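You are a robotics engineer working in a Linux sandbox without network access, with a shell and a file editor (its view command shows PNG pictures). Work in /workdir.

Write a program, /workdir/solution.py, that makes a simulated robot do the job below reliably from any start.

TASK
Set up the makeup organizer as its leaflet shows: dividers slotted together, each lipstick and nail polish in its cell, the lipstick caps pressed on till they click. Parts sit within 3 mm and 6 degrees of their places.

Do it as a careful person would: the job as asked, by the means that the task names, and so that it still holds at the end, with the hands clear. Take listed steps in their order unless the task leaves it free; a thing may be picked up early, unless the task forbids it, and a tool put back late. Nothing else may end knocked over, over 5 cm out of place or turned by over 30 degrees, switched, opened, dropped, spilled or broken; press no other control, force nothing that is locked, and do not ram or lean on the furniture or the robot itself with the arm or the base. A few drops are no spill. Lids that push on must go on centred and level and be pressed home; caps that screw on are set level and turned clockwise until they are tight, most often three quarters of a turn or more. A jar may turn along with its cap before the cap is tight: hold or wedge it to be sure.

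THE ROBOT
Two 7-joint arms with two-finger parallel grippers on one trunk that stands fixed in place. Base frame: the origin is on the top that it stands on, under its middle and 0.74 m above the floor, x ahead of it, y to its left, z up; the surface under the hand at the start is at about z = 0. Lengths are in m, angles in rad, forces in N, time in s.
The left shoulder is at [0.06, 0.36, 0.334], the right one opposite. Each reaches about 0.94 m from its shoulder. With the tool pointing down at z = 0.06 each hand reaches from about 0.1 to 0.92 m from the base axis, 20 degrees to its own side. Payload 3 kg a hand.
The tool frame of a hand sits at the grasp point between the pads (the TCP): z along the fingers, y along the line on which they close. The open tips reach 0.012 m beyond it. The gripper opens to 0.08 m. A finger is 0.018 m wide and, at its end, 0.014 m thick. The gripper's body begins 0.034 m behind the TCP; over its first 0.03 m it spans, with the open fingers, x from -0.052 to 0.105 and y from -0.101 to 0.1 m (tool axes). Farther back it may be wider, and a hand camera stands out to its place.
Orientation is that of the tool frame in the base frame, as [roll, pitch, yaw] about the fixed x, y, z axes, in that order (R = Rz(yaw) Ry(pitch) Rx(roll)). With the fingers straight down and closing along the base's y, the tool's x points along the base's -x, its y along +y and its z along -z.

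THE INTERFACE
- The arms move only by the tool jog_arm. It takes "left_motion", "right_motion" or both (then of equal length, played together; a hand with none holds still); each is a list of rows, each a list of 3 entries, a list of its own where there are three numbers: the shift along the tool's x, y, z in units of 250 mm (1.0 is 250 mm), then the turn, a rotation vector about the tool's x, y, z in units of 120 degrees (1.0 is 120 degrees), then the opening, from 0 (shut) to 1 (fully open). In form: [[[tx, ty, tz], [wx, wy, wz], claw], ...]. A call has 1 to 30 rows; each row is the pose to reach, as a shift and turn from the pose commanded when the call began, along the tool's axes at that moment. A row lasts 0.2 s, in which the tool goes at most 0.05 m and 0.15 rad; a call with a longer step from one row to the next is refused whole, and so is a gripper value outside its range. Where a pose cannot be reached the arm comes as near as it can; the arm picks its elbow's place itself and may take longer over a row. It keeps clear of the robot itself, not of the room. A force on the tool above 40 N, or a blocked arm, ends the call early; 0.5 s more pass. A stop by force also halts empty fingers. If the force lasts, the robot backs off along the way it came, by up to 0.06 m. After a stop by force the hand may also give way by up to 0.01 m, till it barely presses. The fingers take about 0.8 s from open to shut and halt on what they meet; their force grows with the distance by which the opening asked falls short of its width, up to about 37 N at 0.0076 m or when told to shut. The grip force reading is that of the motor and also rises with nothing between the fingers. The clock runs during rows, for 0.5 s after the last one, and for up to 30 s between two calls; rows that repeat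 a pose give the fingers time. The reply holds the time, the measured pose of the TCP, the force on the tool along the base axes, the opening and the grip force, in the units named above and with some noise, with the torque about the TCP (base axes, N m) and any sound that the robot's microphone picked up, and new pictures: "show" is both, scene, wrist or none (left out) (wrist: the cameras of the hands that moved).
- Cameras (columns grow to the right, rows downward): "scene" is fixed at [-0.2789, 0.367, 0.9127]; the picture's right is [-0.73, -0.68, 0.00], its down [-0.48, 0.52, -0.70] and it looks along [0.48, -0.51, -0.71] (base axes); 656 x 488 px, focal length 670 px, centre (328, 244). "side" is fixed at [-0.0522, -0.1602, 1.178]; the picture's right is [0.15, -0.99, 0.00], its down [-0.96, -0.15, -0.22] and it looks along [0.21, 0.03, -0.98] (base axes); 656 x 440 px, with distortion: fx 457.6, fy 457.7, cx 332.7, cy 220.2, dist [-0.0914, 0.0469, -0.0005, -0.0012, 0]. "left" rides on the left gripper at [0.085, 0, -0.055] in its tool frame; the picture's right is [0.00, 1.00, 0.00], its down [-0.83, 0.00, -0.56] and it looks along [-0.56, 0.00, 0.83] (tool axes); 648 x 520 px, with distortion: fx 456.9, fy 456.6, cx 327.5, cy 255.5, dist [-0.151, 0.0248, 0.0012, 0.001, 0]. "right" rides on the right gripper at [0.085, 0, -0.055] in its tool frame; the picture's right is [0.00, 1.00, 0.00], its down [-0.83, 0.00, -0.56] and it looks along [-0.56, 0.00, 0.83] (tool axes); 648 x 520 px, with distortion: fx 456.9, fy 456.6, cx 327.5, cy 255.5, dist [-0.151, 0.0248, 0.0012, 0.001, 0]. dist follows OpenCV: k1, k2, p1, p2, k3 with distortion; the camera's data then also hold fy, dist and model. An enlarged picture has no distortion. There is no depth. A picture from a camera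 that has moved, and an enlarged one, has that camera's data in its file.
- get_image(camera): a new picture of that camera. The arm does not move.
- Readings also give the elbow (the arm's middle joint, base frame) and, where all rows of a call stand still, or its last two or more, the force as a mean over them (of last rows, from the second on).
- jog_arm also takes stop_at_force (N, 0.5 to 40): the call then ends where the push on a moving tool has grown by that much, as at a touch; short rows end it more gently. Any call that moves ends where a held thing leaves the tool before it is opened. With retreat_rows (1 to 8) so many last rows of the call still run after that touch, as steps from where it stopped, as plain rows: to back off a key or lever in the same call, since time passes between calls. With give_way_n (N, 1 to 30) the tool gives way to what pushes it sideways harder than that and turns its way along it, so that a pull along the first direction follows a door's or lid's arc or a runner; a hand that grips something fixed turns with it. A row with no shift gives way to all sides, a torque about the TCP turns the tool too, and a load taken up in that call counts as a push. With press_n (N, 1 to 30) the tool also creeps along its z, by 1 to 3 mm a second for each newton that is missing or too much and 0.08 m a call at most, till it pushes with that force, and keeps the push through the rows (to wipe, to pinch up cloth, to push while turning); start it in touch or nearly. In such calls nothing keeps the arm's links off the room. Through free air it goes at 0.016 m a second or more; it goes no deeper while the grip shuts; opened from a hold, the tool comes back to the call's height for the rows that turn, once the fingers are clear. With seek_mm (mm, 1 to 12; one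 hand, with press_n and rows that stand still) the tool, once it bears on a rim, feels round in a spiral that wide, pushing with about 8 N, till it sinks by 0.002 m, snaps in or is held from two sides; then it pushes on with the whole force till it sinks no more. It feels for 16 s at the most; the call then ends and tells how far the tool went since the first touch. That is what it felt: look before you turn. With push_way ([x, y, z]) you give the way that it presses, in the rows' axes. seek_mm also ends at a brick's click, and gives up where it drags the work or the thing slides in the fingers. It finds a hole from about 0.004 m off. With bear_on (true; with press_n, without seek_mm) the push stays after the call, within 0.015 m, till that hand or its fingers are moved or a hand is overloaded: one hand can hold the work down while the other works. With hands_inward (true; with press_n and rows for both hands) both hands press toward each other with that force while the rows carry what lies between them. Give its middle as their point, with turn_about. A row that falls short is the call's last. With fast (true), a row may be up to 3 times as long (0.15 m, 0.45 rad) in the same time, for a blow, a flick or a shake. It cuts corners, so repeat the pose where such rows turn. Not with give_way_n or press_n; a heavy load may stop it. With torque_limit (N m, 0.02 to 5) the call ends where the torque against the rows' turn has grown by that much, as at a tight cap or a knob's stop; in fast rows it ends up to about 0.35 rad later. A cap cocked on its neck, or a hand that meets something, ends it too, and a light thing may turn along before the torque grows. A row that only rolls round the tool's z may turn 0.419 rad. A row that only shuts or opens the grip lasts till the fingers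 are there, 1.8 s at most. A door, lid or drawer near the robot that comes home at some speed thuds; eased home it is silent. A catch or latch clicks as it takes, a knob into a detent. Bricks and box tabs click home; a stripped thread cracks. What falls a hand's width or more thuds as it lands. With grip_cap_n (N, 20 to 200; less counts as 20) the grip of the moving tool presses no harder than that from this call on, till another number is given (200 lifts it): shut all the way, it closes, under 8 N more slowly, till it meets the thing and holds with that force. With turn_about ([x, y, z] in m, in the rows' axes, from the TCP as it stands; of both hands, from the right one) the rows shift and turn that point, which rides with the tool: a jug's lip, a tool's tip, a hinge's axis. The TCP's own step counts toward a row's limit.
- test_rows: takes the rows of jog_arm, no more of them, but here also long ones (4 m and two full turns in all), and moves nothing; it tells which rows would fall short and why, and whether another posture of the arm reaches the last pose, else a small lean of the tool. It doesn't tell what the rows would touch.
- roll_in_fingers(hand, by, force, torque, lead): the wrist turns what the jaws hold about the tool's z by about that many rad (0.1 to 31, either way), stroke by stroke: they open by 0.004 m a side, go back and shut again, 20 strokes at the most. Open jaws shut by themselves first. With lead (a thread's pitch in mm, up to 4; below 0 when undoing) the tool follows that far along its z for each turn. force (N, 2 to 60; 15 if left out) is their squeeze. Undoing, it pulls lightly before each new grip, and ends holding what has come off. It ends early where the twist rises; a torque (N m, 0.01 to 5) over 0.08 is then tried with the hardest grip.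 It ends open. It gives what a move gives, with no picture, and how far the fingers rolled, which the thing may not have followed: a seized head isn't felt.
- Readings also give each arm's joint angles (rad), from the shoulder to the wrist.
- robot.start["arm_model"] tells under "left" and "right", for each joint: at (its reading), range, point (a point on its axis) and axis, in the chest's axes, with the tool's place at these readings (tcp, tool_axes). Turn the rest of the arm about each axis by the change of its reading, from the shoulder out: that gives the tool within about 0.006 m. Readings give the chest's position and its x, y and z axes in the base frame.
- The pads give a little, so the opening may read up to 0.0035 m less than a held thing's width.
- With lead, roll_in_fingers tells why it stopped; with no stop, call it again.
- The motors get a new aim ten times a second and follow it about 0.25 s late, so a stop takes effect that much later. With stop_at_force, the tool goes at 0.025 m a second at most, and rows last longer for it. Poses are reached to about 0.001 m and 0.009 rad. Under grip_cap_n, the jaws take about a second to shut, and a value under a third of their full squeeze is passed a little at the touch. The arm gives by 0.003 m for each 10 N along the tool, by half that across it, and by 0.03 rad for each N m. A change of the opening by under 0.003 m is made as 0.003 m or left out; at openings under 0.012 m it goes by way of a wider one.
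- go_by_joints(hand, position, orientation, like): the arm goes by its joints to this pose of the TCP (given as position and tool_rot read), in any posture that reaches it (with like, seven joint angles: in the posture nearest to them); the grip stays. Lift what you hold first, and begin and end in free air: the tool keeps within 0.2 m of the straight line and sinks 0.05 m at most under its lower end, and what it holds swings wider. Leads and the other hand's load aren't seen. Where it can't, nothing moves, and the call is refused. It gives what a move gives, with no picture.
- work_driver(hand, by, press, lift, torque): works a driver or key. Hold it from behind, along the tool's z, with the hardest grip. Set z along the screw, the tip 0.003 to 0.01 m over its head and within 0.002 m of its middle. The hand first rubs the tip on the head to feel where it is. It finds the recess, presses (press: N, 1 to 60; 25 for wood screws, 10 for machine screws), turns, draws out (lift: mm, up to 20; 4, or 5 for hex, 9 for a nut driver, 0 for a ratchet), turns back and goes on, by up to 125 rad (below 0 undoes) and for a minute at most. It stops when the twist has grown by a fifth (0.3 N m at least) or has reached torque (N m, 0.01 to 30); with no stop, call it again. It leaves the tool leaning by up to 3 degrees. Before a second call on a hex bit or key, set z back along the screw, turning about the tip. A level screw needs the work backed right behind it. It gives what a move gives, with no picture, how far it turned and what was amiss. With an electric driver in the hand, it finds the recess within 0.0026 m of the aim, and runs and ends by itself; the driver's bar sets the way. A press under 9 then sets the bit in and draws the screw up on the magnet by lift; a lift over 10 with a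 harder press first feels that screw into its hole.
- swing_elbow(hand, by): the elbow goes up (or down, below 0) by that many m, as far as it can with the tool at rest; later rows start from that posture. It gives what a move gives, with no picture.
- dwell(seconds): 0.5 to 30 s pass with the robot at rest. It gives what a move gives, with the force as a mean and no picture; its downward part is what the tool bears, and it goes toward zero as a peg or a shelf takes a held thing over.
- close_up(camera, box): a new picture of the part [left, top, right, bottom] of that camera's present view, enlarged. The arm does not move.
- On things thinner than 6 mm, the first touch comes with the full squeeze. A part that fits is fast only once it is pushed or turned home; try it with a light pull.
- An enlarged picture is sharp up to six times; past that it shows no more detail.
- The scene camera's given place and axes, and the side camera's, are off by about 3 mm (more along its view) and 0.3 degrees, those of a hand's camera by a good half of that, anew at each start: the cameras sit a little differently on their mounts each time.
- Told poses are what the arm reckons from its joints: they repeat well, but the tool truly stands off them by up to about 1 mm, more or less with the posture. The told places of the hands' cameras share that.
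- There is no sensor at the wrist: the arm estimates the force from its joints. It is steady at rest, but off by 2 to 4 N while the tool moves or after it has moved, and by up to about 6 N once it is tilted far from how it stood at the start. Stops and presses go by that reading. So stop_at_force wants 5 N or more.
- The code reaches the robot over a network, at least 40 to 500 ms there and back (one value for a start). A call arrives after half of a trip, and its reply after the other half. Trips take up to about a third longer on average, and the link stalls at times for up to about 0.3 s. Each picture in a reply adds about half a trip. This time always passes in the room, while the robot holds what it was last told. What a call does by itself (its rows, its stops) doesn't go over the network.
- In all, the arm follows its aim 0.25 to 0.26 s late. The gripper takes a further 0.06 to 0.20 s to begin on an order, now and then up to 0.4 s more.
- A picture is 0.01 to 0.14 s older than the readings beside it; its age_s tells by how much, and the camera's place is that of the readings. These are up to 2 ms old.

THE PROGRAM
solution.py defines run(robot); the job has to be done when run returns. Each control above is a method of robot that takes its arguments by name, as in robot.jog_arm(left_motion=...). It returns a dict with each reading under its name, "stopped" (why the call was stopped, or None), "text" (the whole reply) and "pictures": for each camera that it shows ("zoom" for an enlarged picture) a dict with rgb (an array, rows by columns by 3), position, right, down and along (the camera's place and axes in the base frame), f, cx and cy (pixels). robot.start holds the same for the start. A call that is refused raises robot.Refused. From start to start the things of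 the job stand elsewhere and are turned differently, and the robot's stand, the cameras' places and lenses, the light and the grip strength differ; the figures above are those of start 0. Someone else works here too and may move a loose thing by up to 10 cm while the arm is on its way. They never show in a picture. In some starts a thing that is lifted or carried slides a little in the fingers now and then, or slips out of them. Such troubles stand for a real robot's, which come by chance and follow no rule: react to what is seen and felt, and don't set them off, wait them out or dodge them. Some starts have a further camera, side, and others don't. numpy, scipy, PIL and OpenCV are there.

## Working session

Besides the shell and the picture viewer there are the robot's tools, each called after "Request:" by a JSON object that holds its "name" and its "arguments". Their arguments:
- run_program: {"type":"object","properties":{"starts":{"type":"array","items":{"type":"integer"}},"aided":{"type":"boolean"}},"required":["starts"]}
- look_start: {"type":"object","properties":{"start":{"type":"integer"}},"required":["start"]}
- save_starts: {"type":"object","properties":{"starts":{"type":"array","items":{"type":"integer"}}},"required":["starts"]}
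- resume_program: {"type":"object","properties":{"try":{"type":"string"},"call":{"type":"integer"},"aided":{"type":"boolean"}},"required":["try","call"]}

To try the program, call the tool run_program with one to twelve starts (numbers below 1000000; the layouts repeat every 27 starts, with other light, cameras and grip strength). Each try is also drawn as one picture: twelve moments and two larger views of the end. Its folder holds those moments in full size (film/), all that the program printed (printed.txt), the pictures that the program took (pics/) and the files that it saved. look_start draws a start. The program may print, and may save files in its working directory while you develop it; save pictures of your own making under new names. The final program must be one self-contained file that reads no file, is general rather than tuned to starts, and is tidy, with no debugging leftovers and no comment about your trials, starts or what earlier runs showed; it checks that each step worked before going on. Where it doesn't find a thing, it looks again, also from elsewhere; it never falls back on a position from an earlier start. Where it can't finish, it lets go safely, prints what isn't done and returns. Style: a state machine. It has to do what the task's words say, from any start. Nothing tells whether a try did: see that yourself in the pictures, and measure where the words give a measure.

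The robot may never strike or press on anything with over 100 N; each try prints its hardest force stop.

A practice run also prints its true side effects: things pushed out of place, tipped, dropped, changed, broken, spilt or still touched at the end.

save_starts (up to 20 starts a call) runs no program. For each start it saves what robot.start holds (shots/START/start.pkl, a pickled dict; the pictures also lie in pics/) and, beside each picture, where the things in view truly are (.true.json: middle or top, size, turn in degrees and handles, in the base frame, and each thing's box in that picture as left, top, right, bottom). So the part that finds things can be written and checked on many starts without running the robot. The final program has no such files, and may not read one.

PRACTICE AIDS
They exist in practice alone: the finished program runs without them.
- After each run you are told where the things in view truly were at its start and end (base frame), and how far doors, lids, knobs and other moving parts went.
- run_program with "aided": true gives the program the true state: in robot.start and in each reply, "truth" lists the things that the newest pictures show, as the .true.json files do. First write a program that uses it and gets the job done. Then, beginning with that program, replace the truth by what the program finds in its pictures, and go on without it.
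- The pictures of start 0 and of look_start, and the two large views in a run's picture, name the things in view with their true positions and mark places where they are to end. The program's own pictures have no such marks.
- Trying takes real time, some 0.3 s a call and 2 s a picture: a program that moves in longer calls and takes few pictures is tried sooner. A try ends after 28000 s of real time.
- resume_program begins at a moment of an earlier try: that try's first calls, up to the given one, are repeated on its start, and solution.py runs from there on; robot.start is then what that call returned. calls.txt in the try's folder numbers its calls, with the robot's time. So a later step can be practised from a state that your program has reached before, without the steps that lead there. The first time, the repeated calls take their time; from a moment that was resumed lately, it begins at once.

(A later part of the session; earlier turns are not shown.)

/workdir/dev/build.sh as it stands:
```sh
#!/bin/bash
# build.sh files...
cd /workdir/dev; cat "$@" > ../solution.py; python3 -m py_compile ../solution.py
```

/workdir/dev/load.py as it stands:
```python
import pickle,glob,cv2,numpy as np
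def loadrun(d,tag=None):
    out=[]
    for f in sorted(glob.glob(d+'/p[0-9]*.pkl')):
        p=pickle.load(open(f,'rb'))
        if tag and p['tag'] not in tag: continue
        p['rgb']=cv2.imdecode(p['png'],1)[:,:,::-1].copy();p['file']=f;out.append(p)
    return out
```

```bash
cd /workdir/dev; cat src/h_job.py; cat dbg.py
```

```text
# ---------------------------------------------------------------- the job

OVERVIEW = [(0.4, 0.22), (0.15, -0.04), (0.45, -0.1), (0.3, -0.3), (0.2, -0.56), (0.55, -0.55)]
CALIBRATION_VIEWS = [(0.17, 0, 0), (0.33, 34, 90), (0.2, 60, 180), (0.2, -12, 270), (0.3, 62, 0), (0.17, 34, 180),
                     (0.3, -8, 90)]
FAST, SLOW, CREEP = 15 * MM, 3 * MM, 1 * MM
ENTRY = 34 * MM
MOST_SETBACKS, MOST_REPEATS = 60, 10


class Job:
    """A state machine: each state is a method that does one step and returns the next state."""

    def __init__(self, robot):
        self.table = Table()
        self.driver = Driver(robot, self.table)
        self.room = self.driver.room
        self.places = leaflet_places(self.table)
        self.place = self.arm = self.grasp = self.target = None
        self.setbacks = collections.Counter()
        self.misses = 0
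        self.inspected = False

    def run(self):
        state = self.survey
        while state:
            try:
                state = state()
            except Setback as setback:
                print("setback:", setback)
                self.setbacks[str(setback)] += 1
                hopeless = self.setbacks.total() > MOST_SETBACKS or self.setbacks[str(setback)] > MOST_REPEATS
                state = self.finish if hopeless else self.recover

    # ---- looking

    def planner(self):
        return Planner(self.room, self.driver.shunned)

    def look(self, arm):
        view = self.driver.picture(arm)
        self.table.update([view])
        return view

    def view_of(self, point, distance, arms, pitches=(34, 22, 46, 10), yaws=CIRCLE[::2]):
        """Bring a camera to look at a point and take a picture, or return None."""
        balls, options = self.room.obstacles(), []
        for rank, pitch in enumerate(pitches):
            for arm, yaw in itertools.product(arms, yaws):
                pose = viewing_pose(point, distance, yaw, pitch * DEG)
                if min(self.room.hand_gap(pose, FULL_OPENING, balls), self.room.hand_height(pose, 0) - 0.04) > 0.02:
                    found = self.room.best_posture(arm, [pose], shun=self.driver.shunned)
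                    if found:
                        options.append((found[0] + 0.3 * rank + 0.1 * abs(found[1] - arm.joints).max(), arm, found[1]))
            if any(option[0] < 0.3 * rank + 0.6 for option in options):
                break
        for _, arm, joints in sorted(options, key=lambda option: option[0])[:3]:
            if self.driver.try_to_bring(arm, joints):
                return self.driver.picture(arm)
        return None

    def survey(self):
        left, right = self.driver.arms
        for arm in self.driver.arms:
            self.driver.jog(arm, above(arm.aim, max(0, 0.35 - arm.pose[Z, 3])))
        views = [self.view_of((x, y, 0), 0.46, [left if y > -0.2 else right]) for x, y in OVERVIEW]
        self.table.update([view for view in views if view])
        return self.choose

    def calibrate(self):
        tray = self.table.tray
        arm = next(arm for arm in self.driver.arms[::-1] if not arm.calibrated)
        views = [self.view_of(tray.middle, distance, [arm], (pitch, (pitch + 34) / 2),
                              heading(tray.pose[:3, X]) + np.radians([yaw, yaw - 35, yaw + 35]))
                 for distance, pitch, yaw in CALIBRATION_VIEWS]
        views = [view for view in views if view]
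        arm.calibrated = calibrate(arm, views, self.table) < 1.8 * MM
        if not arm.calibrated:
            arm.mount_error = np.eye(4)
            self.table.update(views[-1:])
            raise Setback("the views of the tray disagree")
        return self.choose

    def search(self):
        spots = [thing.last_seen[:2, 3] for thing in self.table.lost() if thing.last_seen is not None] + OVERVIEW
        for x, y in spots:
            view = self.view_of((x, y, 0), 0.42, self.driver.arms)
            if view:
                self.table.update([view])
            if not self.table.lost():
                return self.choose
        raise Setback("not found: " + ", ".join(thing.name for thing in self.table.lost()))

    def confirm(self, thing, view):
        """Measure a resting thing, after what it rests on. It counts as lost if it is not where it should be."""
        if thing.base is not None:
            self.confirm(thing.base, view)
        if thing.pose is not None and self.table.measure(thing, [view]) < FAIR_FIT:
            thing.lose()
        if thing.pose is None:
            raise Setback("the %s is not where it was" % thing.name)

    # ---- one part

    def choose(self):
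        if self.table.lost():
            return self.search
        if not all(arm.calibrated for arm in self.driver.arms):
            return self.calibrate
        self.place = place = next((place for place in self.places if not place.is_done()), None)
        if place is None:
            return self.finish if self.inspected else self.inspect
        self.inspected = False
        if place.occupant():
            return self.press
        placed = [other.occupant() for other in self.places]
        things = [part for part in place.parts if part in self.table.parts and part not in placed]
        planner = self.planner()
        pick = planner.direct_pick(things, place) or planner.relay_pick(things, place)
        if pick is None:
            pick, self.place = planner.clearing_pick(things), None
        if pick is None:
            raise Setback("no way to take the " + things[0].name)
        self.arm, self.grasp, self.target = pick.reach.arm, pick.grasp, pick.reach
        return self.approach

    def approach(self):
        """Come down to the part in two stages, and aim anew at each."""
        driver, table, arm, grasp, thing = self.driver, self.table, self.arm, self.grasp, self.grasp.thing
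        grip = inverse(thing.pose) @ grasp.pose
        driver.set_opening(arm, grasp.opening)
        driver.bring(arm, self.target.joints)
        pose, low = grasp.pose, thing.balls()[:, Z].max() + 12 * MM - self.room.hand_height(grasp.pose, 0)
        for height in (min(max(low, 35 * MM), HOVER), None):
            view = self.look(arm)
            self.confirm(thing, view)
            for other in table.known(table.leaflet, thing):
                if height and other.base is None and norm(other.middle - thing.middle) < 0.1:
                    table.measure(other, showing(other, [view]))
            change, pose = twist_between(pose, thing.pose @ grip), thing.pose @ grip
            if (norm(change[:3]) > 15 * MM or norm(change[3:]) > 12 * DEG
                    or self.room.hand_gap(pose, grasp.opening, self.room.obstacles()) < 1.2 * MM):
                return self.recover
            driver.jog(arm, above(pose, arm.aim[Z, 3] - pose[Z, 3]), FAST)
            if height and not driver.feel(arm, above(pose, height), SLOW, 12):
                raise Setback("the hand met something above the " + thing.name)
        self.grasp = grasp._replace(pose=pose)
        return self.take

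    def take(self):
        driver, arm, grasp, thing = self.driver, self.arm, self.grasp, self.grasp.thing
        if not driver.feel(arm, grasp.pose, SLOW, 12):
            driver.shunned.append((arm.name, self.target.joints))
            raise Setback("the hand met something on its way to the " + thing.name)
        driver.set_opening(arm, 0)
        if not max(grasp.width - 4.5 * MM, 0.6 * MM) < arm.gap < grasp.width + 2 * MM:
            driver.set_opening(arm, grasp.opening)
            raise Setback("the fingers did not close on the " + thing.name)
        miss = twist_between(arm.pose, grasp.pose)
        thing.base = arm
        thing.local = thing.hold = twist_pose(miss * (1, 0, 1, 0, 1, 0)) @ grasp.hold
        arm.load, arm.held_gap, self.misses = thing, arm.gap, 0
        self.rise(arm)
        return self.carry

    def rise(self, arm):
        start = arm.aim
        self.driver.jog(arm, above(start, 30 * MM), SLOW)
        self.driver.jog(arm, above(start, HOVER), FAST)

    def carry(self):
        arm, place, thing = self.arm, self.place, self.arm.load
        self.table.measure_held(thing, self.look(arm))
        planner, self.grasp = self.planner(), self.grasp._replace(hold=thing.hold)
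        self.target = place and self.misses < 3 and planner.put_in(arm, self.grasp, place)
        state = self.insert if self.target else self.set_down
        self.target = self.target or planner.put_aside(arm, self.grasp, place)[1]
        if self.target is None:
            raise Setback("no way to put down the " + thing.name)
        self.driver.bring(arm, self.target.joints)
        return state

    def aim_at_place(self):
        """Measure the tray and the held thing in one picture. Gives the tool pose at which the thing is in place."""
        place, thing = self.place, self.arm.load
        view = self.look(self.arm)
        self.table.measure_held(thing, view)
        self.confirm(place.lipstick or self.table.tray, view)
        goal = min(place.poses(), key=lambda pose: norm(twist_between(pose, thing.pose)[3:]))
        if thing.is_round:
            goal = goal @ turn(Z, twist_between(goal, thing.pose)[5])
        return goal @ inverse(thing.local)

    def slot_entry(self, seat):
        """Tool poses that dip one end of a divider into its slot, lay that end against the wall, and level it."""
        thing = self.arm.load
        end = np.sign(thing.local[X, X]) * thing.shape.bounds[1, X]
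        corner = seat @ thing.local @ shift(x=end)
        return [corner @ shift(x=np.sign(end) * outward * MM, z=height * MM) @ turn(Y, rise * MM / (2 * end))
                @ shift(x=-end) @ inverse(thing.local)
                for outward, height, rise in ((-1.5, 30, 8), (-1.5, 18, 8), (1.5, 18, 8), (1.5, 18, 0))]

    def insert(self):
        driver, arm, place, thing = self.driver, self.arm, self.place, self.arm.load
        self.misses += 1
        seat = self.aim_at_place()
        driver.jog(arm, above(seat, arm.aim[Z, 3] - seat[Z, 3]), FAST)
        if not driver.feel(arm, above(seat, ENTRY), SLOW, 12):
            raise Setback("the %s met something above the tray" % thing.name)
        seat = self.aim_at_place()
        end = CAP_LOOSE if place.kind == CAP else -2.5 * MM
        way = self.slot_entry(seat) if thing.is_divider else [above(seat, ENTRY - 3 * MM)]
        way.append(above(way[-1], end + seat[Z, 3] - way[-1][Z, 3]))
        all(driver.feel(arm, pose, CREEP, 8) for pose in way)
        left = arm.pose[Z, 3] - seat[Z, 3]
        print("inserted", thing.name, "left %.1f" % (left * 1e3))
        if left > max(end, 0) + 2.5 * MM:
            raise Setback("the %s did not go in" % thing.name)
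        self.let_go(self.table.tray)
        if place.kind == CAP:
            thing.pose = above(thing.pose, -CAP_LOOSE)
        return self.check

    def set_down(self):
        arm, thing = self.arm, self.arm.load
        self.table.measure_held(thing, self.look(arm))
        pose = self.target.pose
        drop = (pose @ thing.local)[Z, 3] + thing.shape.lowest((pose @ thing.local)[:3, :3])
        pose = above(pose, -drop)
        self.driver.feel(arm, above(pose, 6 * MM), SLOW, 12)
        self.driver.feel(arm, above(pose, -1.5 * MM), CREEP, 6)
        self.let_go(None)
        return self.check

    def let_go(self, base):
        arm, thing = self.arm, self.arm.load
        arm.load = None
        thing.put_on(base, thing.pose)
        self.driver.set_opening(arm, self.grasp.width + RELEASE_PLAY)
        self.rise(arm)

    def check(self):
        self.confirm(self.grasp.thing, self.look(self.arm))
        return self.choose

    def press(self):
        """Press a cap that sits loosely on its lipstick home with the shut fingers."""
        driver, place, planner = self.driver, self.place, self.planner()
        cap = place.occupant()
        top = shift(*apply(place.poses()[0], (0, 0, cap.shape.bounds[1, Z] + 12 * MM)))
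        balls = self.room.obstacles(cap)
        poses = [top @ turn(Z, heading(self.table.tray.pose[:3, X]) + yaw) @ TOOL_DOWN for yaw in CIRCLE[::2]]
        reaches = [planner.reach(arm, pose) for arm in driver.arms for pose in poses
                   if self.room.hand_gap(pose, 0, balls) > 3 * MM]
        reach = min((reach for reach in reaches if reach), key=lambda reach: reach.cost + (reach.arm is not self.arm))
        self.arm = arm = reach.arm
        driver.set_opening(arm, 0)
        driver.bring(arm, reach.joints)
        self.confirm(cap, self.look(arm))
        pose = make_pose(np.r_[cap.middle[:2], reach.pose[Z, 3]], reach.pose[:3, :3])
        driver.jog(arm, above(pose, HOVER), FAST)
        driver.feel(arm, above(pose, 12 * MM), SLOW, 12)
        driver.feel(arm, above(pose, -14 * MM), CREEP, 32)
        clicked = "snap" in driver.reply["text"]
        print("pressed", (arm.pose[Z, 3] - pose[Z, 3]) * 1e3, clicked)
        self.rise(arm)
        if not clicked:
            raise Setback("the %s did not click" % place.name)
        self.table.parts.remove(cap)
        place.lipstick.become(CAPPED)
        self.confirm(place.lipstick, self.look(arm))
        return self.choose

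    def inspect(self):
        table = self.table
        view = self.view_of(table.tray.middle, 0.24, self.driver.arms)
        table.update([view])
        for part in table.parts:
            self.confirm(part, view)
        self.inspected = True
        return self.choose

    def recover(self):
        for arm in self.driver.arms:
            if self.room.hand_height(arm.pose, arm.opening) < 0.09:
                self.rise(arm)
        return self.carry if self.arm and self.arm.load else self.choose

    def finish(self):
        for arm in self.driver.arms:
            self.driver.park(arm)
        for place in self.places:
            if not place.is_done():
                print("not done:", place.name)


def run(robot):
    Job(robot).run()


# ---- dev only
import pickle, time as _time, os, sys as _sys, builtins as _b, traceback as _tb
np.set_printoptions(precision=3, suppress=True, linewidth=200)
_LOG=open('log.txt','w',buffering=1); _T0=_time.time()
def log(*a): _b.print(*a,file=_LOG)
def print(*a): log('>>',*a); (_b.print(*a) if str(a[0]).startswith(('setback','not done','END')) else None)
def short(r): return ' | '.join(l for l in r['text'].split('\n') if not l.startswith(('left_','right_','chest','time','left joints','right joints','truth','stops so far')))[:260]
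def _mm(v): return '['+' '.join('%.1f'%(x*1e3) for x in v)+']'
def _tw(t): return _mm(t[:3])+'('+' '.join('%.2f'%(x/DEG) for x in t[3:])+')'
class Spy:
    def __init__(s, robot):
        s.r=robot; s.start=robot.start; s.Refused=robot.Refused; s.n=0; s.last=robot.start; s.truth=robot.start.get('truth'); s.tag=''; s.pic=None
    def __getattr__(s, name):
        def f(**kw):
            s.flush()
            try: r=getattr(s.r,name)(**kw)
            except s.Refused as e:
                log('  REFUSED',name,e); raise
            s.n+=1
            if r.get('truth'): s.truth=r['truth']
            if 'time' in r and name!='get_image':
                s.last=r
                h=kw.get('hand') or ('left' if 'left_motion' in kw else 'right')
                extra=short(r)
                if extra or r['stopped'] or (name=='jog_arm' and s.tag not in('survey','calibrate')):
                    log('    #%d %.1f %s %s p%s F%s gap %.1f/%.0f %s'%(s.n,r['time'],name[:3],h[0],_mm(r[h+'_position']),r[h+'_ft_force'],r[h+'_finger_gap']*1e3,r[h+'_grasp_force'],extra))
            for c,p in r.get('pictures',{}).items():
                d={k:v for k,v in p.items() if k!='rgb'}
                d['png']=cv2.imencode('.png',p['rgb'][:,:,::-1])[1]
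                d['camera']=kw.get('camera');d['truth']=r.get('truth');d['tag']=s.tag
                d['state']={k:v for k,v in s.last.items() if k.startswith(('left_','right_'))}
                d['n']=s.n; d['before']=s.model(); s.pic=d; log('    #%d picture'%s.n)
            return r
        return f
    def model(s):
        J=s.job; A=J.all; idx=lambda b: None if b is None else b.name if isinstance(b,Arm) else A.index(b); cp=lambda m: None if m is None else m.copy()
        return dict(things=[(idx(t.base),cp(t.local),dict(kind=t.kind,hold=cp(t.hold),last_seen=cp(t.last_seen),gone=t not in J.table.things)) for t in A],
            arms={a.name:(a.mount_error.copy(),a.mat_tint,a.held_gap,a.opening) for a in J.driver.arms},
            job=dict(place=J.place and J.places.index(J.place),arm=J.arm and J.arm.name,grasp=J.grasp and tuple(J.grasp._replace(thing=idx(J.grasp.thing))),
                     target=J.target and (J.target.cost,J.target.arm.name,J.target.pose,J.target.joints),aims={a.name:a.aim for a in J.driver.arms},cal={a.name:a.calibrated for a in J.driver.arms}))
    def flush(s):
        if s.pic: s.pic['after']=s.model(); pickle.dump(s.pic,open('p%04d.pkl'%s.pic['n'],'wb')); s.pic=None
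def _vs_truth(th):
    c=[t for t in (SPY.truth or []) if t['name']==(th.name.replace('capped ','') if th.kind!=TRAY else 'makeup organizer')]
    if not c or th.pose is None: return ''
    mid=th.middle if th.kind!=CAPPED else apply(th.pose,(0,0,0.0325)); t=min(c,key=lambda t:norm(mid-t['centre']))
    return ' vs truth %s tilt %.0f/%s'%(_mm(mid-t['centre']),math.acos(min(1,th.pose[2,2]))/DEG,t.get('tilt'))
_lose=Thing.lose
def _lose2(s): log('      LOST',s.name); _lose(s)
Thing.lose=_lose2
_find=Table.find
def _find2(s,t,v):
    r=_find(s,t,v)
    if r and SPY.tag!='survey': log('      FOUND',t.name,_mm(t.middle),'up',t.pose[2,:3],_vs_truth(t))
    return r
Table.find=_find2
class Stop(BaseException): pass
def _wrap(name):
    f=getattr(Job,name)
    def g(s):
        SPY.tag=name
        log('%s #%d [%.0fs] %s'%(name.upper(),SPY.n,SPY.last['time'],'%s %s tilt %.0f'%(s.grasp.thing.name,s.arm.name,tilt(s.target.pose)/DEG) if name in('approach','insert','set_down') else ''))
        SPY.flush(); pickle.dump(dict(state=name,model=SPY.model(),start={k:v for k,v in SPY.start.items() if k in('arm_model','chest position')}),open('s%04d.pkl'%SPY.n,'wb'))
        HOOK(s,name)
        return f(s)
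    g.__name__=name; setattr(Job,name,g)
for _n in STATES if 'STATES' in globals() else 'survey calibrate search choose approach take carry insert set_down check press recover finish inspect hand_over'.split():
    if hasattr(Job,_n): _wrap(_n)
def HOOK(job,name):
    if job.setbacks.total()>=LIMIT: raise Stop
LIMIT=6; RESUME=None
def _load(T,A,arms,m):
    for n,a in arms.items(): a.mount_error,a.mat_tint,a.held_gap,a.opening=m['arms'][n]
    for t,(b,l,c) in zip(A,m['things']):
        t.base=None if b is None else arms[b] if isinstance(b,str) else A[b]; t.local=l
        if isinstance(b,str): arms[b].load=t
        if isinstance(c,dict):
            t.become(c['kind']); t.hold=c['hold']; t.last_seen=c['last_seen']
            if c['gone']: T.parts.remove(t)
def _resume(J,R):
    m=R['model']; arms={a.name:a for a in J.driver.arms}; _load(J.table,J.all,arms,m); j=m['job']
    J.place=None if j['place'] is None else J.places[j['place']]; J.arm=arms.get(j['arm'])
    if j['grasp']: J.grasp=Grasp(*j['grasp']); J.grasp=J.grasp._replace(thing=J.all[J.grasp.thing])
    if j['target']: t=j['target']; J.target=Reach(t[0],arms[t[1]],t[2],t[3])
    for n,a in arms.items(): a.aim=j['aims'][n]; a.calibrated=j['cal'][n]
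    J.survey=getattr(J,R['state'])
_mh=Table.measure_held
def _mh2(s,th,v):
    global QUIET
    h=th.hold; QUIET=True; r=_mh(s,th,v); QUIET=False; t=twist_between(np.eye(4),th.local@inverse(h))
    log('      held %s s=%.2f %s%s%s'%(th.name,r,_tw(t),_vs_truth(th),' SLIP'*(th.hold is not h))); return r
Table.measure_held=_mh2
_me=Table.measure
def _me2(s,th,vs):
    p=th.pose; m=th.middle; r=_me(s,th,vs)
    if vs and SPY.tag not in('survey','calibrate') and _sys._getframe(1).f_code.co_name!='settle':
        log('      fit %s s=%.2f d%s(%.1f)%s'%(th.name,r,_mm(th.middle-m),Rotation.from_matrix(th.pose[:3,:3]@p[:3,:3].T).as_rotvec()[2]/DEG,_vs_truth(th)))
    return r
Table.measure=_me2
_cal=calibrate
def calibrate(arm,views,table):
    r=_cal(arm,views,table); log('      cal',arm.name,len(views),'%.2f'%(r*1e3),_tw(twist_between(np.eye(4),arm.mount_error))); return r
_gbj=Driver.go_by_joints
def _gbj2(s,arm,j):
    r=_gbj(s,arm,j)
    if not r: log('      go_by_joints missed',arm.name,j,arm.joints-j,s.reply['stopped'])
    return r
Driver.go_by_joints=_gbj2
def run(robot):
    global SPY
    SPY=Spy(robot)
    if RESUME: SPY.start={**SPY.start,**RESUME['start']}; SPY.n=RESUME['n']
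    job=SPY.job=Job(SPY); job.all=job.table.things
    if RESUME: _resume(job,RESUME)
    try: job.run()
    except Stop: print('END stopped by dev hook')
    except Exception: log(_tb.format_exc()); print('END crash',_tb.format_exc()[-300:])
    SPY.flush(); print('END t=%.0f real=%.0f setbacks=%d'%(SPY.last['time'],_time.time()-_T0,job.setbacks.total()))
    log('FINAL',[(pl.name,[round(x,1) for x in np.array(pl.miss(pl.occupant()))/(MM,DEG)]) for pl in job.places if pl.occupant()])
```

```bash
cd /workdir/dev; cat sm; echo; cat lg; echo; cat show.py; cat resume.py; cat ed.py; ls /workdir/runs | tail -20
```

```text
#!/bin/bash
# sm RUN : one-line story of each run that matches
for d in /workdir/runs/$1*; do echo "== $(basename $d): $(grep "^APPROACH\|^SET_DOWN\|^SEARCH\|^HAND\|>>\|LOST\|FOUND\|SLIP\|missed\|REFUSED" $d/log.txt | sed 's/^APPROACH #\([0-9]*\) [^ ]* /\n#\1 /; s/>> inserted .* left /in /; s/>> setback: the /!!/; s/>> //; s/^ *//; s/ tilt / /; s/ vs truth//; s/lipstick/lip/g; s/nail polish/pol/g; s/ divider//g; s/pressed \(-*[0-9]*\.[0-9]\)[0-9]*/pr \1/; s/ right / R/; s/ left / L/' | tr '\n' '|' | sed 's/||/; /g' | cut -c1-${2:-2500})"; done

#!/bin/bash
# lg run [from] [to] : compact log
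grep -v "jog [lr] p[^s]*$\|picture$" /workdir/runs/$1*/log.txt | sed -n "${2:-1},${3:-400}p" | sed 's/the force on the tool changed by as much as was asked; the commanded.*got//; s/^ *//' | cut -c1-${4:-170}

from lib import *
import sys
_d=open('/workdir/dev/dbg.py').read(); exec(_d[_d.index('def _load'):_d.index('def _resume')])
def restore(p,which='after'):
    arms=mkarms(); m=p[which]; T=Table()
    _load(T,T.things,arms,m)
    return T,mkview(p,arms),arms
def getpic(run,n):
    p=pickle.load(open(glob.glob('/workdir/runs/%s*/p%04d.pkl'%(run,int(n)))[0],'rb')); p['rgb']=cv2.imdecode(p['png'],1)[:,:,::-1].copy(); return p
if __name__=='__main__':
    ims=[];labs=[]; run=sys.argv[1]
    for a in sys.argv[2:]:
        if '_' in a: run=a; continue
        a=a.split(':'); n=a[0].rstrip('br'); p=getpic(run,n); T,v,arms=restore(p,'before' if 'b' in a[0] else 'after')
        box=tuple(map(int,a[1].split(','))) if len(a)>1 else (0,0,648,520)
        ims.append(overlay(v,[] if 'r' in a[0] else [t for t in T.known() if t.kind!=LEAFLET],box=box,k=700/(box[2]-box[0]))); labs.append(a[0]+' '+p['tag'])
    mont(ims,'/workdir/tmp/m.png',min(len(ims),2 if len(ims)<5 else 3),1 if len(ims)<5 else 0.75,labs)
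# resume.py RUN N [state] [extra.py]: build a dev solution that goes on from call N of that run
import sys,glob,pickle,base64,os
run,n=sys.argv[1],int(sys.argv[2]); R=pickle.load(open(glob.glob('/workdir/runs/%s*/s%04d.pkl'%(run,n))[0],'rb')); R['n']=n
if len(sys.argv)>3 and sys.argv[3]!='-': R['state']=sys.argv[3]
open('/workdir/tmp/res.py','w').write('\nimport base64\nRESUME=pickle.loads(base64.b64decode(%r))\n'%base64.b64encode(pickle.dumps(R)))
os.system('./build.sh src/*.py dbg.py ../tmp/res.py '+' '.join(sys.argv[4:])); print(R['state'])
def sub(f,a,b):
    f='/workdir/dev/src/'+[x for x in __import__('os').listdir('/workdir/dev/src') if x.startswith(f)][0] if len(f)==1 else f
    s=open(f).read(); assert s.count(a)==1,(f,s.count(a),a); open(f,'w').write(s.replace(a,b,1))
def cut(f,a,b,new):
    f='/workdir/dev/src/'+[x for x in __import__('os').listdir('/workdir/dev/src') if x.startswith(f)][0] if len(f)==1 else f
    s=open(f).read(); assert s.count(a)==1,(f,s.count(a),a); i=s.index(a); j=s.index(b,i+1) if b else len(s); open(f,'w').write(s[:i]+new+s[j:])
006_start8
007_start1
008_start12
008_start2
008_start20
008_start24
008_start25
008_start6
009_start2
010_start2
011_start2
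012_start2
013_start2
013_start4
014_start4
014_start5
014_start6
014_start7
014_start8
014_start9
```

```bash
cd /workdir/dev; grep -n "cap" /workdir/runs/014_start7/log.txt | cut -c1-200 | head -50
```

```text
245:      fit lipstick cap s=0.67 d[0.6 3.7 0.2](0.3) vs truth [-0.2 0.1 -0.1] tilt 90/90
356:APPROACH #294 [566s] lipstick cap right tilt 38
359:      fit lipstick cap s=0.73 d[2.8 0.9 -0.5](-0.3) vs truth [132.7 -35.3 -0.2] tilt 90/90
363:      fit lipstick cap s=0.66 d[-0.7 0.3 -0.4](0.3) vs truth [132.0 -35.0 -0.5] tilt 90/90
372:      held lipstick cap s=0.85 [0.8 0.3 0.8](0.06 -6.73 -0.14) vs truth [131.7 -35.4 84.0] tilt 83/90 SLIP
373:INSERT #317 [614s] lipstick cap right tilt 45
375:      held lipstick cap s=0.76 [-0.1 0.1 -0.0](0.02 0.04 -0.05) vs truth [66.1 -66.0 146.2] tilt 0/90
381:      held lipstick cap s=0.73 [-0.0 0.1 0.0](0.04 0.25 -0.08) vs truth [64.5 -66.4 85.0] tilt 0/90
386:>> inserted lipstick cap left 30.6
387:>> setback: the lipstick cap did not go in
393:      held lipstick cap s=0.75 [-0.0 0.1 -0.0](0.02 0.14 -0.04) vs truth [67.5 -63.8 166.3] tilt 0/90
394:INSERT #327 [631s] lipstick cap right tilt 45
396:      held lipstick cap s=0.78 [-0.0 0.1 -0.0](0.02 0.12 -0.04) vs truth [67.9 -63.4 146.0] tilt 0/90
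402:      held lipstick cap s=0.74 [-0.0 0.1 0.0](0.03 0.24 -0.06) vs truth [65.4 -66.1 85.1] tilt 0/90
407:>> inserted lipstick cap left 30.4
408:>> setback: the lipstick cap did not go in
414:      held lipstick cap s=0.74 [-0.0 0.1 -0.0](0.03 0.14 -0.05) vs truth [68.2 -63.5 166.7] tilt 0/90
415:INSERT #337 [648s] lipstick cap right tilt 45
417:      held lipstick cap s=0.76 [-0.0 0.1 -0.0](0.02 0.15 -0.05) vs truth [68.0 -63.7 146.9] tilt 0/90
423:      held lipstick cap s=0.75 [-0.0 0.1 0.0](0.04 0.29 -0.08) vs truth [65.0 -66.4 84.5] tilt 0/90
428:>> inserted lipstick cap left 30.6
429:>> setback: the lipstick cap did not go in
435:      held lipstick cap s=0.75 [-0.0 0.1 -0.0](0.01 0.18 -0.02) vs truth [67.0 -64.4 166.6] tilt 0/90
436:SET_DOWN #349 [674s] lipstick cap right tilt 45
438:      held lipstick cap s=0.82 [0.1 0.1 0.1](0.07 0.23 -0.13) vs truth [-41.0 -119.0 85.1] tilt 90/90
446:      fit lipstick cap s=0.87 d[0.1 -0.1 -1.3](0.1) vs truth [-40.6 -119.5 -0.1] tilt 90/90
454:      fit lipstick cap s=0.00 d[0.0 0.0 -0.0](0.0) vs truth [0.4 -0.4 -0.0] tilt 90/90
490:APPROACH #383 [741s] lipstick cap right tilt 46
493:      fit lipstick cap s=0.89 d[0.4 0.4 -0.0](-0.1) vs truth [-40.1 -119.2 -0.1] tilt 90/90
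497:      fit lipstick cap s=0.83 d[-0.3 -0.7 -0.3](-0.1) vs truth [-40.4 -119.8 -0.3] tilt 90/90
506:      held lipstick cap s=0.85 [-0.0 0.0 0.3](0.01 -0.76 -0.01) vs truth [-40.7 -120.2 83.3] tilt 89/90
507:INSERT #402 [779s] lipstick cap right tilt 44
509:      held lipstick cap s=0.81 [0.1 -0.0 0.2](-0.02 -0.45 0.05) vs truth [65.2 -66.4 145.7] tilt 1/90
515:      held lipstick cap s=0.84 [0.1 0.0 0.2](-0.00 -0.48 0.00) vs truth [64.2 -66.6 85.1] tilt 0/90
520:>> inserted lipstick cap left 28.1
521:>> setback: the lipstick cap did not go in
527:      held lipstick cap s=0.78 [-0.0 0.0 0.3](-0.01 -0.63 0.02) vs truth [66.9 -65.2 165.0] tilt 0/90
528:INSERT #412 [795s] lipstick cap right tilt 44
530:      held lipstick cap s=0.79 [0.0 -0.1 0.3](-0.03 -0.40 0.05) vs truth [67.3 -65.2 146.8] tilt 0/90
536:      held lipstick cap s=0.83 [0.1 -0.0 0.2](-0.04 -0.29 0.07) vs truth [64.9 -66.8 84.7] tilt 0/90
541:>> inserted lipstick cap left 28.1
542:>> setback: the lipstick cap did not go in
548:      held lipstick cap s=0.82 [0.1 -0.0 0.2](-0.01 -0.58 0.02) vs truth [67.6 -64.9 164.9] tilt 0/90
549:INSERT #422 [812s] lipstick cap right tilt 44
551:      held lipstick cap s=0.79 [0.1 -0.1 0.2](-0.01 -0.48 0.03) vs truth [67.2 -65.0 146.8] tilt 1/90
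557:      held lipstick cap s=0.83 [0.0 -0.0 0.3](-0.01 -0.46 0.01) vs truth [64.6 -67.0 84.9] tilt 0/90
562:>> inserted lipstick cap left 28.2
563:>> setback: the lipstick cap did not go in
```

```bash
cd /workdir/dev; sed -n 356,387p /workdir/runs/014_start7/log.txt | cut -c1-150 | grep picture; python3 show.py 014_start7 296r:200,150,450,350 299r:200,200,450,400 307r:200,220,450,420 320r:200,220,450,420 2>&1 | tail -3; ls /workdir/runs/014_start7/p03[0-2]*
```

```text
    #302 picture
    #305 picture
    #311 picture
    #318 picture
    #321 picture
    p=pickle.load(open(glob.glob('/workdir/runs/%s*/p%04d.pkl'%(run,int(n)))[0],'rb')); p['rgb']=cv2.imdecode(p['png'],1)[:,:,::-1].copy(); return p
                       ~~~~~~~~~~~~~~~~~~~~~~~~~~~~~~~~~~~~~~~~~~~~~~~~~~~~~^^^
IndexError: list index out of range
/workdir/runs/014_start7/p0302.pkl
/workdir/runs/014_start7/p0305.pkl
/workdir/runs/014_start7/p0311.pkl
/workdir/runs/014_start7/p0318.pkl
/workdir/runs/014_start7/p0321.pkl
/workdir/runs/014_start7/p0326.pkl
/workdir/runs/014_start7/p0328.pkl
```

```bash
cd /workdir/dev; python3 show.py 014_start7 302r 305r 311r 321r 2>&1 | tail -3
```

```text
(no output)
```

View /workdir/tmp/m.png

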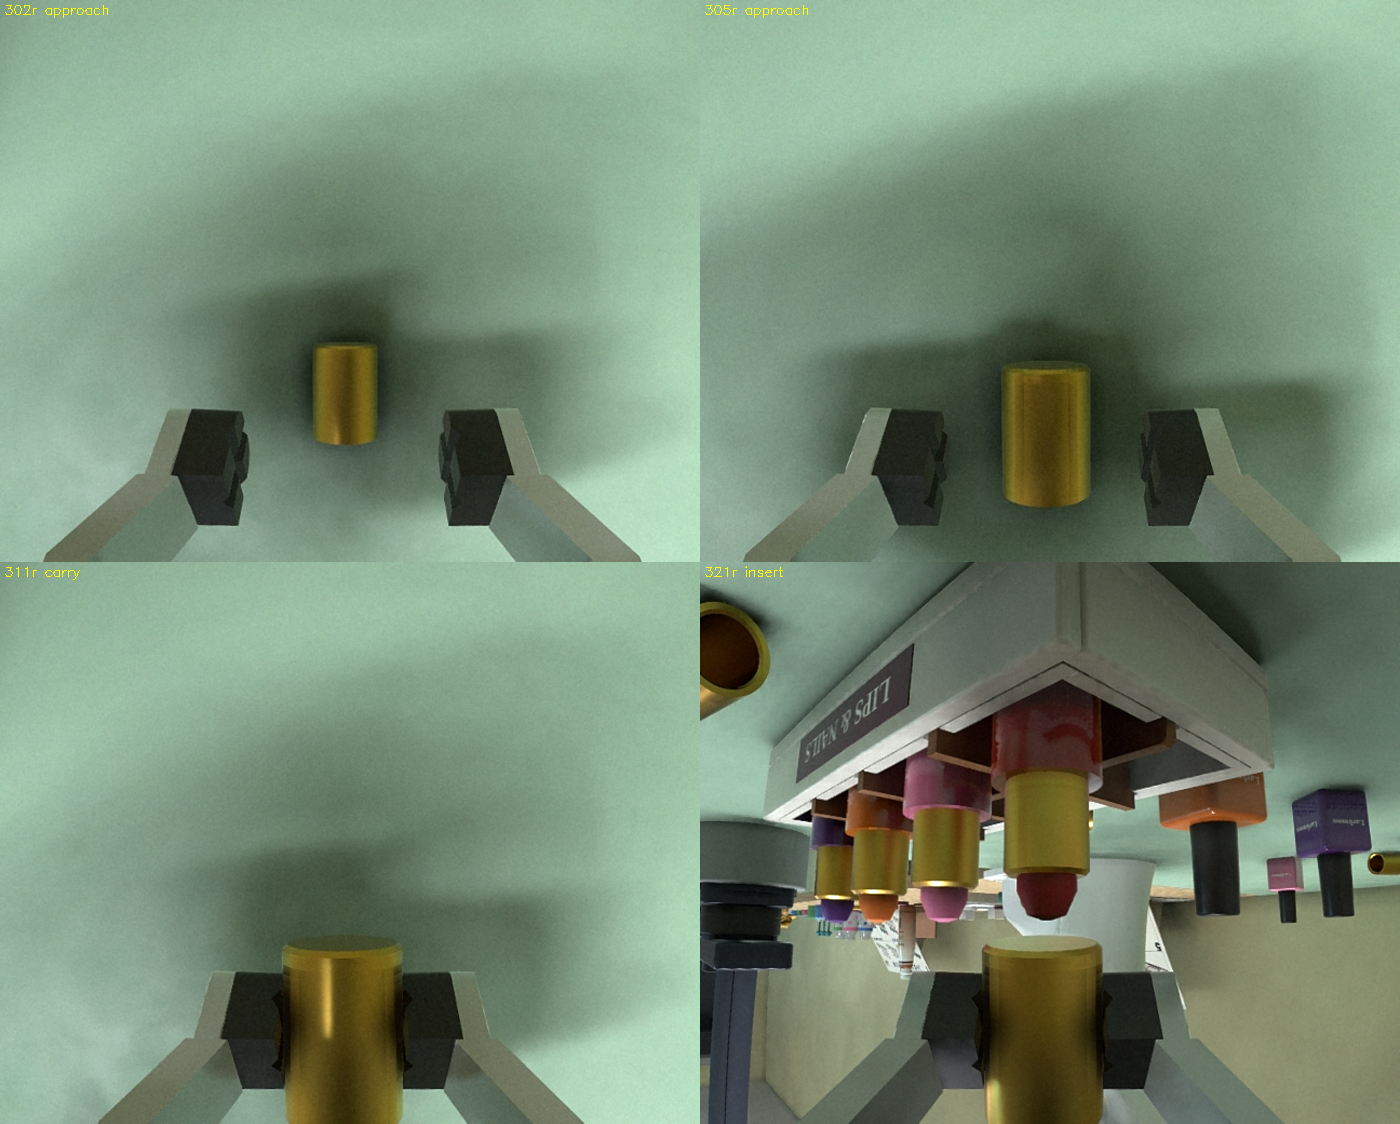

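```bash
cd /workdir/dev; grep -n "inserted short\|^INSERT" /workdir/runs/014_start4/log.txt | head -30 | cut -c1-100; cat lib.py | head -60; cat t20.py | head -40
```

```text
49:INSERT #97 [162s] long divider right tilt 0
92:INSERT #123 [210s] short divider right tilt 0
106:>> inserted short divider left -0.3
135:INSERT #149 [260s] short divider right tilt 0
148:>> inserted short divider left 21.3
156:INSERT #161 [280s] short divider right tilt 0
170:>> inserted short divider left 11.2
178:INSERT #174 [303s] short divider right tilt 0
191:>> inserted short divider left 20.9
228:INSERT #210 [368s] short divider right tilt 0
241:>> inserted short divider left 21.1
249:INSERT #222 [392s] short divider right tilt 2
263:>> inserted short divider left -0.3
292:INSERT #248 [442s] short divider right tilt 0
306:>> inserted short divider left -0.5
334:INSERT #281 [509s] red lipstick left tilt 0
372:INSERT #311 [570s] pink lipstick right tilt 0
412:INSERT #341 [632s] orange lipstick left tilt 0
451:INSERT #372 [691s] purple lipstick right tilt 0
489:INSERT #399 [749s] lipstick cap right tilt 44
543:INSERT #435 [822s] lipstick cap right tilt 44
597:INSERT #476 [906s] lipstick cap right tilt 52
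618:INSERT #486 [924s] lipstick cap right tilt 52
import glob,os,pickle,time
_src=''.join(open(f).read() for f in sorted(glob.glob(os.path.dirname(os.path.abspath(__file__))+'/src/*.py')))
open('/workdir/tmp/_all.py','w').write(_src)
exec(compile(_src,'/workdir/tmp/_all.py','exec'))
from load import loadrun; from mont import mont
np.set_printoptions(precision=3, suppress=True, linewidth=200)
ALLT=pickle.load(open('/workdir/dev/allt.pkl','rb'))
START=pickle.load(open('/workdir/shots/0/start.pkl','rb'))
def mkarms(): return {n:Arm(n,START) for n in('left','right')}
def mkview(p,arms):
    for a in arms.values(): a.read(p['state'])
    a=arms[p['camera']]; o=[b for b in arms.values() if b is not a][0]
    v=View(p,a,np.concatenate([TRUNK,a.balls()[BALL_LINK<=1],o.balls()])); v.rgb=p['rgb']; v.size=np.array(v.rgb.shape[1::-1]); return v
def truth_things(T):
    out=[]
    inv={v:k for k,v in COLOURS.items()}
    for t in T:
        n=t['name'];c=np.array(t['centre']);col=inv.get(n.split()[0])
        kind={'makeup organizer':TRAY}.get(n,n if not col else n.split(' ',1)[1])
        try: th=Thing(kind,col)
        except Exception: continue
        if kind not in (TRAY,LONG,SHORT,CAP,LIPSTICK,POLISH): continue
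        R=turn(Z,t['yaw']*DEG)
        if kind==CAP and t['tilt']>45: R=R@turn(Y,t['tilt']*DEG)
        th.pose=shift(*c)@R@shift(*-th.shape.middle); out.append(th)
    return out
def overlay(view,things,sel=None,box=None,k=3,margin=12):
    im=view.rgb[:,:,::-1].astype(np.uint8)
    os_=[Outline(t,view,[o for o in things if o is not t],2) for t in (sel or things)]
    if box is None:
        px=np.concatenate([o.pixels for o in os_]+[np.zeros((0,2))])
        if not len(px): return im
        lo=np.maximum(px.min(0)-margin,0).astype(int);hi=np.minimum(px.max(0)+margin,view.size).astype(int)
    else: lo,hi=np.array(box[:2]),np.array(box[2:])
    if k>20: k=k/(hi-lo).max()
    im=im[lo[1]:hi[1],lo[0]:hi[0]]; im=np.clip(im*(200/max(np.percentile(im,98),60)),0,255).astype(np.uint8)
    im=cv2.resize(im,None,fx=k,fy=k,interpolation=cv2.INTER_CUBIC)
    for o in os_:
        s=o.support(np.zeros(len(o.points)))
        for p,v in zip(o.pixels,s):
            q=((p-lo+0.5)*k-0.5)*16
            cv2.circle(im,(int(q[0]),int(q[1])),16,(255,255,0) if v>0.5 else (0,0,255),-1,cv2.LINE_AA,4)
    return im
from show import *
S=np.array([1e3,1e3,1e3,57.3,57.3,57.3])
def allpics(run):
    return [int(f[-8:-4]) for f in sorted(glob.glob('/workdir/runs/%s*/p*.pkl'%run))]
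def recal(run):
    arms=mkarms(); vs=[]
    for n in allpics(run):
        p=getpic(run,n)
        if p['tag'] not in('survey','calibrate'): break
        v=mkview(p,arms); last=p
        if p['tag']=='calibrate': vs.append(v)
    T=restore(last)[0]
    for n,a in arms.items():
        e=calibrate(a,[v for v in vs if v.arm is a],T); print(n,'%.2fmm'%(e*1e3),twist_between(np.eye(4),a.mount_error)*S,T.tray.middle*1e3,heading(T.tray.pose[:3,0])/DEG)
    return {n:a.mount_error for n,a in arms.items()}
IMS=[]
if __name__=='__main__':
  run=sys.argv[1]; M=recal(run); hold=None
  for n in allpics(run):
    p=getpic(run,n)
    if p['tag']=='approach': hold=None
    if p['tag'] not in('carry','insert') or n>int(sys.argv[2]): continue
    for k in M: p['before']['arms'][k]=(M[k],)+p['before']['arms'][k][1:]
    T,v,arms=restore(p,'before'); a=v.arm; th=a.load
    th.hold=th.local if hold is None else hold; h0=th.hold
    t0=time.time(); s=T.measure_held(th,v); hold=th.hold
    if str(n) in sys.argv[3:]: IMS.append(overlay(v,T.known(T.leaflet),[th],k=500,margin=25))
    c=[t for t in p['truth'] if t['name']==th.name]
    t=min(c,key=lambda t:norm(np.array(t['centre'])-th.middle)) if c else None
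    print(n,p['tag'][0],a.name[0],th.name[-9:],'s=%.2f %.1fs'%(s,time.time()-t0),(apply(th.local,th.shape.middle)*1e3).round(1),t and ((apply(th.local,th.shape.middle)-apply(inverse(a.pose),t['centre']))*1e3).round(1),'tilt %.1f'%(math.acos(th.pose[2,2])/DEG),t and t['tilt'],'SLIP'*(hold is not h0))
  if IMS: cv2.imwrite('/workdir/tmp/m.png',np.hstack([cv2.copyMakeBorder(i,0,510-len(i),0,6,0) for i in IMS]))
```

```bash
cd /workdir/dev; sed -n 92,107p /workdir/runs/014_start4/log.txt | sed 's/the force on the tool changed.*got//' | cut -c1-170;  sed -n 135,192p /workdir/runs/014_start4/log.txt | sed 's/the force on the tool changed.*got//' | cut -c1-170
```

```text
INSERT #123 [210s] short divider right tilt 0
    #124 picture
      held short divider s=0.78 [-0.4 0.2 0.5](-0.01 -0.18 -0.09) vs truth [-1.6 0.3 -0.6] tilt 0/1
      fit tray s=0.67 d[-0.3 -0.4 0.1](-0.1) vs truth [-1.5 -0.9 -1.4] tilt 0/0
    #125 212.0 jog r p[373.1 -76.1 121.8] F[-0.1, -0.6, 0.7] gap 3.4/23 
    #126 216.0 jog r p[373.6 -76.0 71.8] F[1.2, -0.8, 1.0] gap 3.4/23 
    #127 picture
      held short divider s=0.82 [-0.6 0.2 0.6](0.19 -0.57 -0.13) vs truth [-1.2 0.5 -1.5] tilt 0/1
      fit tray s=0.63 d[0.4 0.0 0.3](0.0) vs truth [-1.1 -0.9 -1.2] tilt 0/0
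    #128 218.0 jog r p[374.8 -78.1 73.9] F[-0.9, 0.0, -0.5] gap 3.4/23 
    #129 221.3 jog r p[374.8 -77.9 61.4] F[0.8, -1.4, 0.5] gap 3.4/23 
    #130 222.8 jog r p[375.6 -78.8 62.0] F[-2.3, 2.7, 1.0] gap 3.4/23 
    #131 224.8 jog r p[375.0 -77.9 56.5] F[-2.8, 0.7, 1.3] gap 3.4/24 
    #132 230.0 jog r p[374.9 -78.1 37.5] F[-0.3, -1.1, 2.3] gap 3.2/23 stopped in row 21 (right hand): 
>> inserted short divider left -0.3
    #133 231.5 jog r p[375.0 -78.1 37.5] F[0.3, -0.1, -0.4] gap 11.3/0 
INSERT #149 [260s] short divider right tilt 0
    #150 picture
      held short divider s=0.81 [-0.4 0.0 0.1](0.05 -0.21 -0.03) vs truth [-1.1 0.3 -0.5] tilt 0/0
      fit tray s=0.68 d[-0.3 -0.2 -0.3](-0.2) vs truth [-0.9 -0.9 -1.6] tilt 0/0
    #151 261.6 jog r p[344.6 -103.9 122.6] F[1.1, -1.6, 0.6] gap 3.5/23 
    #152 265.8 jog r p[345.0 -104.2 71.0] F[0.4, -1.0, 2.5] gap 3.5/24 
    #153 picture
      held short divider s=0.80 [-0.6 0.0 0.2](-0.07 -0.56 0.06) vs truth [-0.8 0.3 -1.2] tilt 0/0
      fit tray s=0.64 d[0.5 0.1 0.1](0.0) vs truth [-0.4 -0.9 -1.4] tilt 0/0
    #154 267.9 jog r p[346.1 -105.7 73.7] F[-0.7, 0.0, 0.2] gap 3.5/23 
    #155 270.9 jog r p[345.8 -105.8 61.3] F[0.6, 0.2, 1.9] gap 3.5/23 
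    #156 272.4 jog r p[347.3 -107.1 62.2] F[-1.9, 2.6, 1.6] gap 3.5/23 
    #157 274.2 jog r p[347.1 -106.5 58.9] F[1.0, -1.1, 2.3] gap 3.5/23 stopped in row 6 (right hand): 
>> inserted short divider left 21.3
>> setback: the short divider did not go in
RECOVER #157 [274s] 
    #158 276.9 jog r p[346.8 -106.7 88.7] F[0.6, 0.0, 0.4] gap 3.5/23 
    #159 278.4 jog r p[347.0 -106.1 144.0] F[-0.5, -0.4, 1.8] gap 3.5/23 
CARRY #159 [278s] 
    #160 picture
      held short divider s=0.81 [-0.8 0.0 0.4](-0.06 -0.87 0.02) vs truth [-1.1 0.9 -0.9] tilt 2/1
INSERT #161 [280s] short divider right tilt 0
    #162 picture
      held short divider s=0.79 [-0.5 0.1 0.3](0.19 -0.89 -0.04) vs truth [-1.5 -0.1 -1.5] tilt 1/0
      fit tray s=0.67 d[0.5 -1.9 -0.3](1.5) vs truth [-0.9 -0.7 -1.7] tilt 0/0
    #163 281.6 jog r p[345.6 -107.7 122.1] F[-0.2, -2.0, 0.3] gap 3.5/23 
    #164 285.7 jog r p[345.5 -107.3 70.9] F[1.8, -1.2, 1.5] gap 3.5/23 
    #165 picture
      held short divider s=0.79 [-0.7 0.1 0.3](-0.08 -0.76 0.00) vs truth [-1.0 0.5 -1.3] tilt 0/1
      fit tray s=0.64 d[0.0 0.1 0.2](0.0) vs truth [-0.9 -0.6 -1.5] tilt 0/0
    #166 287.8 jog r p[346.9 -108.2 73.7] F[-0.6, -0.1, -0.1] gap 3.5/23 
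    #167 290.9 jog r p[347.1 -109.0 61.4] F[1.0, -0.5, 2.1] gap 3.5/24 
    #168 292.2 jog r p[347.9 -109.8 61.9] F[-1.0, 3.2, 3.3] gap 3.5/23 
    #169 294.2 jog r p[346.6 -108.6 55.7] F[-1.1, -2.8, 0.5] gap 3.5/23 
    #170 296.8 jog r p[346.4 -108.8 48.8] F[2.3, -0.9, 1.7] gap 3.5/23 stopped in row 10 (right hand): 
>> inserted short divider left 11.2
>> setback: the short divider did not go in
RECOVER #170 [297s] 
    #171 299.6 jog r p[346.9 -108.8 78.9] F[1.4, -0.8, -0.9] gap 3.5/23 
    #172 301.1 jog r p[346.5 -109.0 134.2] F[-0.4, -0.8, 0.4] gap 3.5/23 
CARRY #172 [301s] 
    #173 picture
      held short divider s=0.76 [-0.6 0.1 0.3](0.07 -0.90 -0.05) vs truth [-0.9 -0.2 -1.0] tilt 0/1
INSERT #174 [303s] short divider right tilt 0
    #175 picture
      held short divider s=0.79 [-0.6 0.1 0.2](0.01 -0.86 -0.04) vs truth [-1.4 0.1 -1.5] tilt 0/0
      fit tray s=0.67 d[0.9 -1.5 -0.3](0.9) vs truth [-1.0 -0.1 -1.8] tilt 0/0
    #176 305.0 jog r p[346.8 -109.8 122.1] F[0.0, -0.9, 1.5] gap 3.5/23 
    #177 309.3 jog r p[347.3 -108.9 71.7] F[-0.3, -1.3, 0.9] gap 3.5/23 
    #178 picture
      held short divider s=0.81 [-0.6 0.0 0.2](0.01 -0.86 -0.00) vs truth [-0.9 0.1 -1.4] tilt 0/1
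      fit tray s=0.64 d[-0.1 0.1 0.4](-0.0) vs truth [-1.1 -0.0 -1.3] tilt 0/0
    #179 311.4 jog r p[347.9 -110.2 73.5] F[0.9, -1.8, 1.7] gap 3.5/23 
    #180 314.7 jog r p[348.2 -110.9 61.4] F[0.3, -0.1, 1.2] gap 3.5/23 
    #181 315.9 jog r p[349.5 -112.2 62.1] F[-1.1, 1.3, 1.9] gap 3.5/23 
    #182 318.2 jog r p[348.5 -111.1 58.6] F[-0.1, -1.3, 0.3] gap 3.5/23 stopped in row 7 (right hand): 
>> inserted short divider left 20.9
>> setback: the short divider did not go in
```

```bash
cd /workdir/dev; python3 show.py 014_start4 153 153:230,130,430,330 150 153r:230,130,430,330
```

```text
(no output)
```

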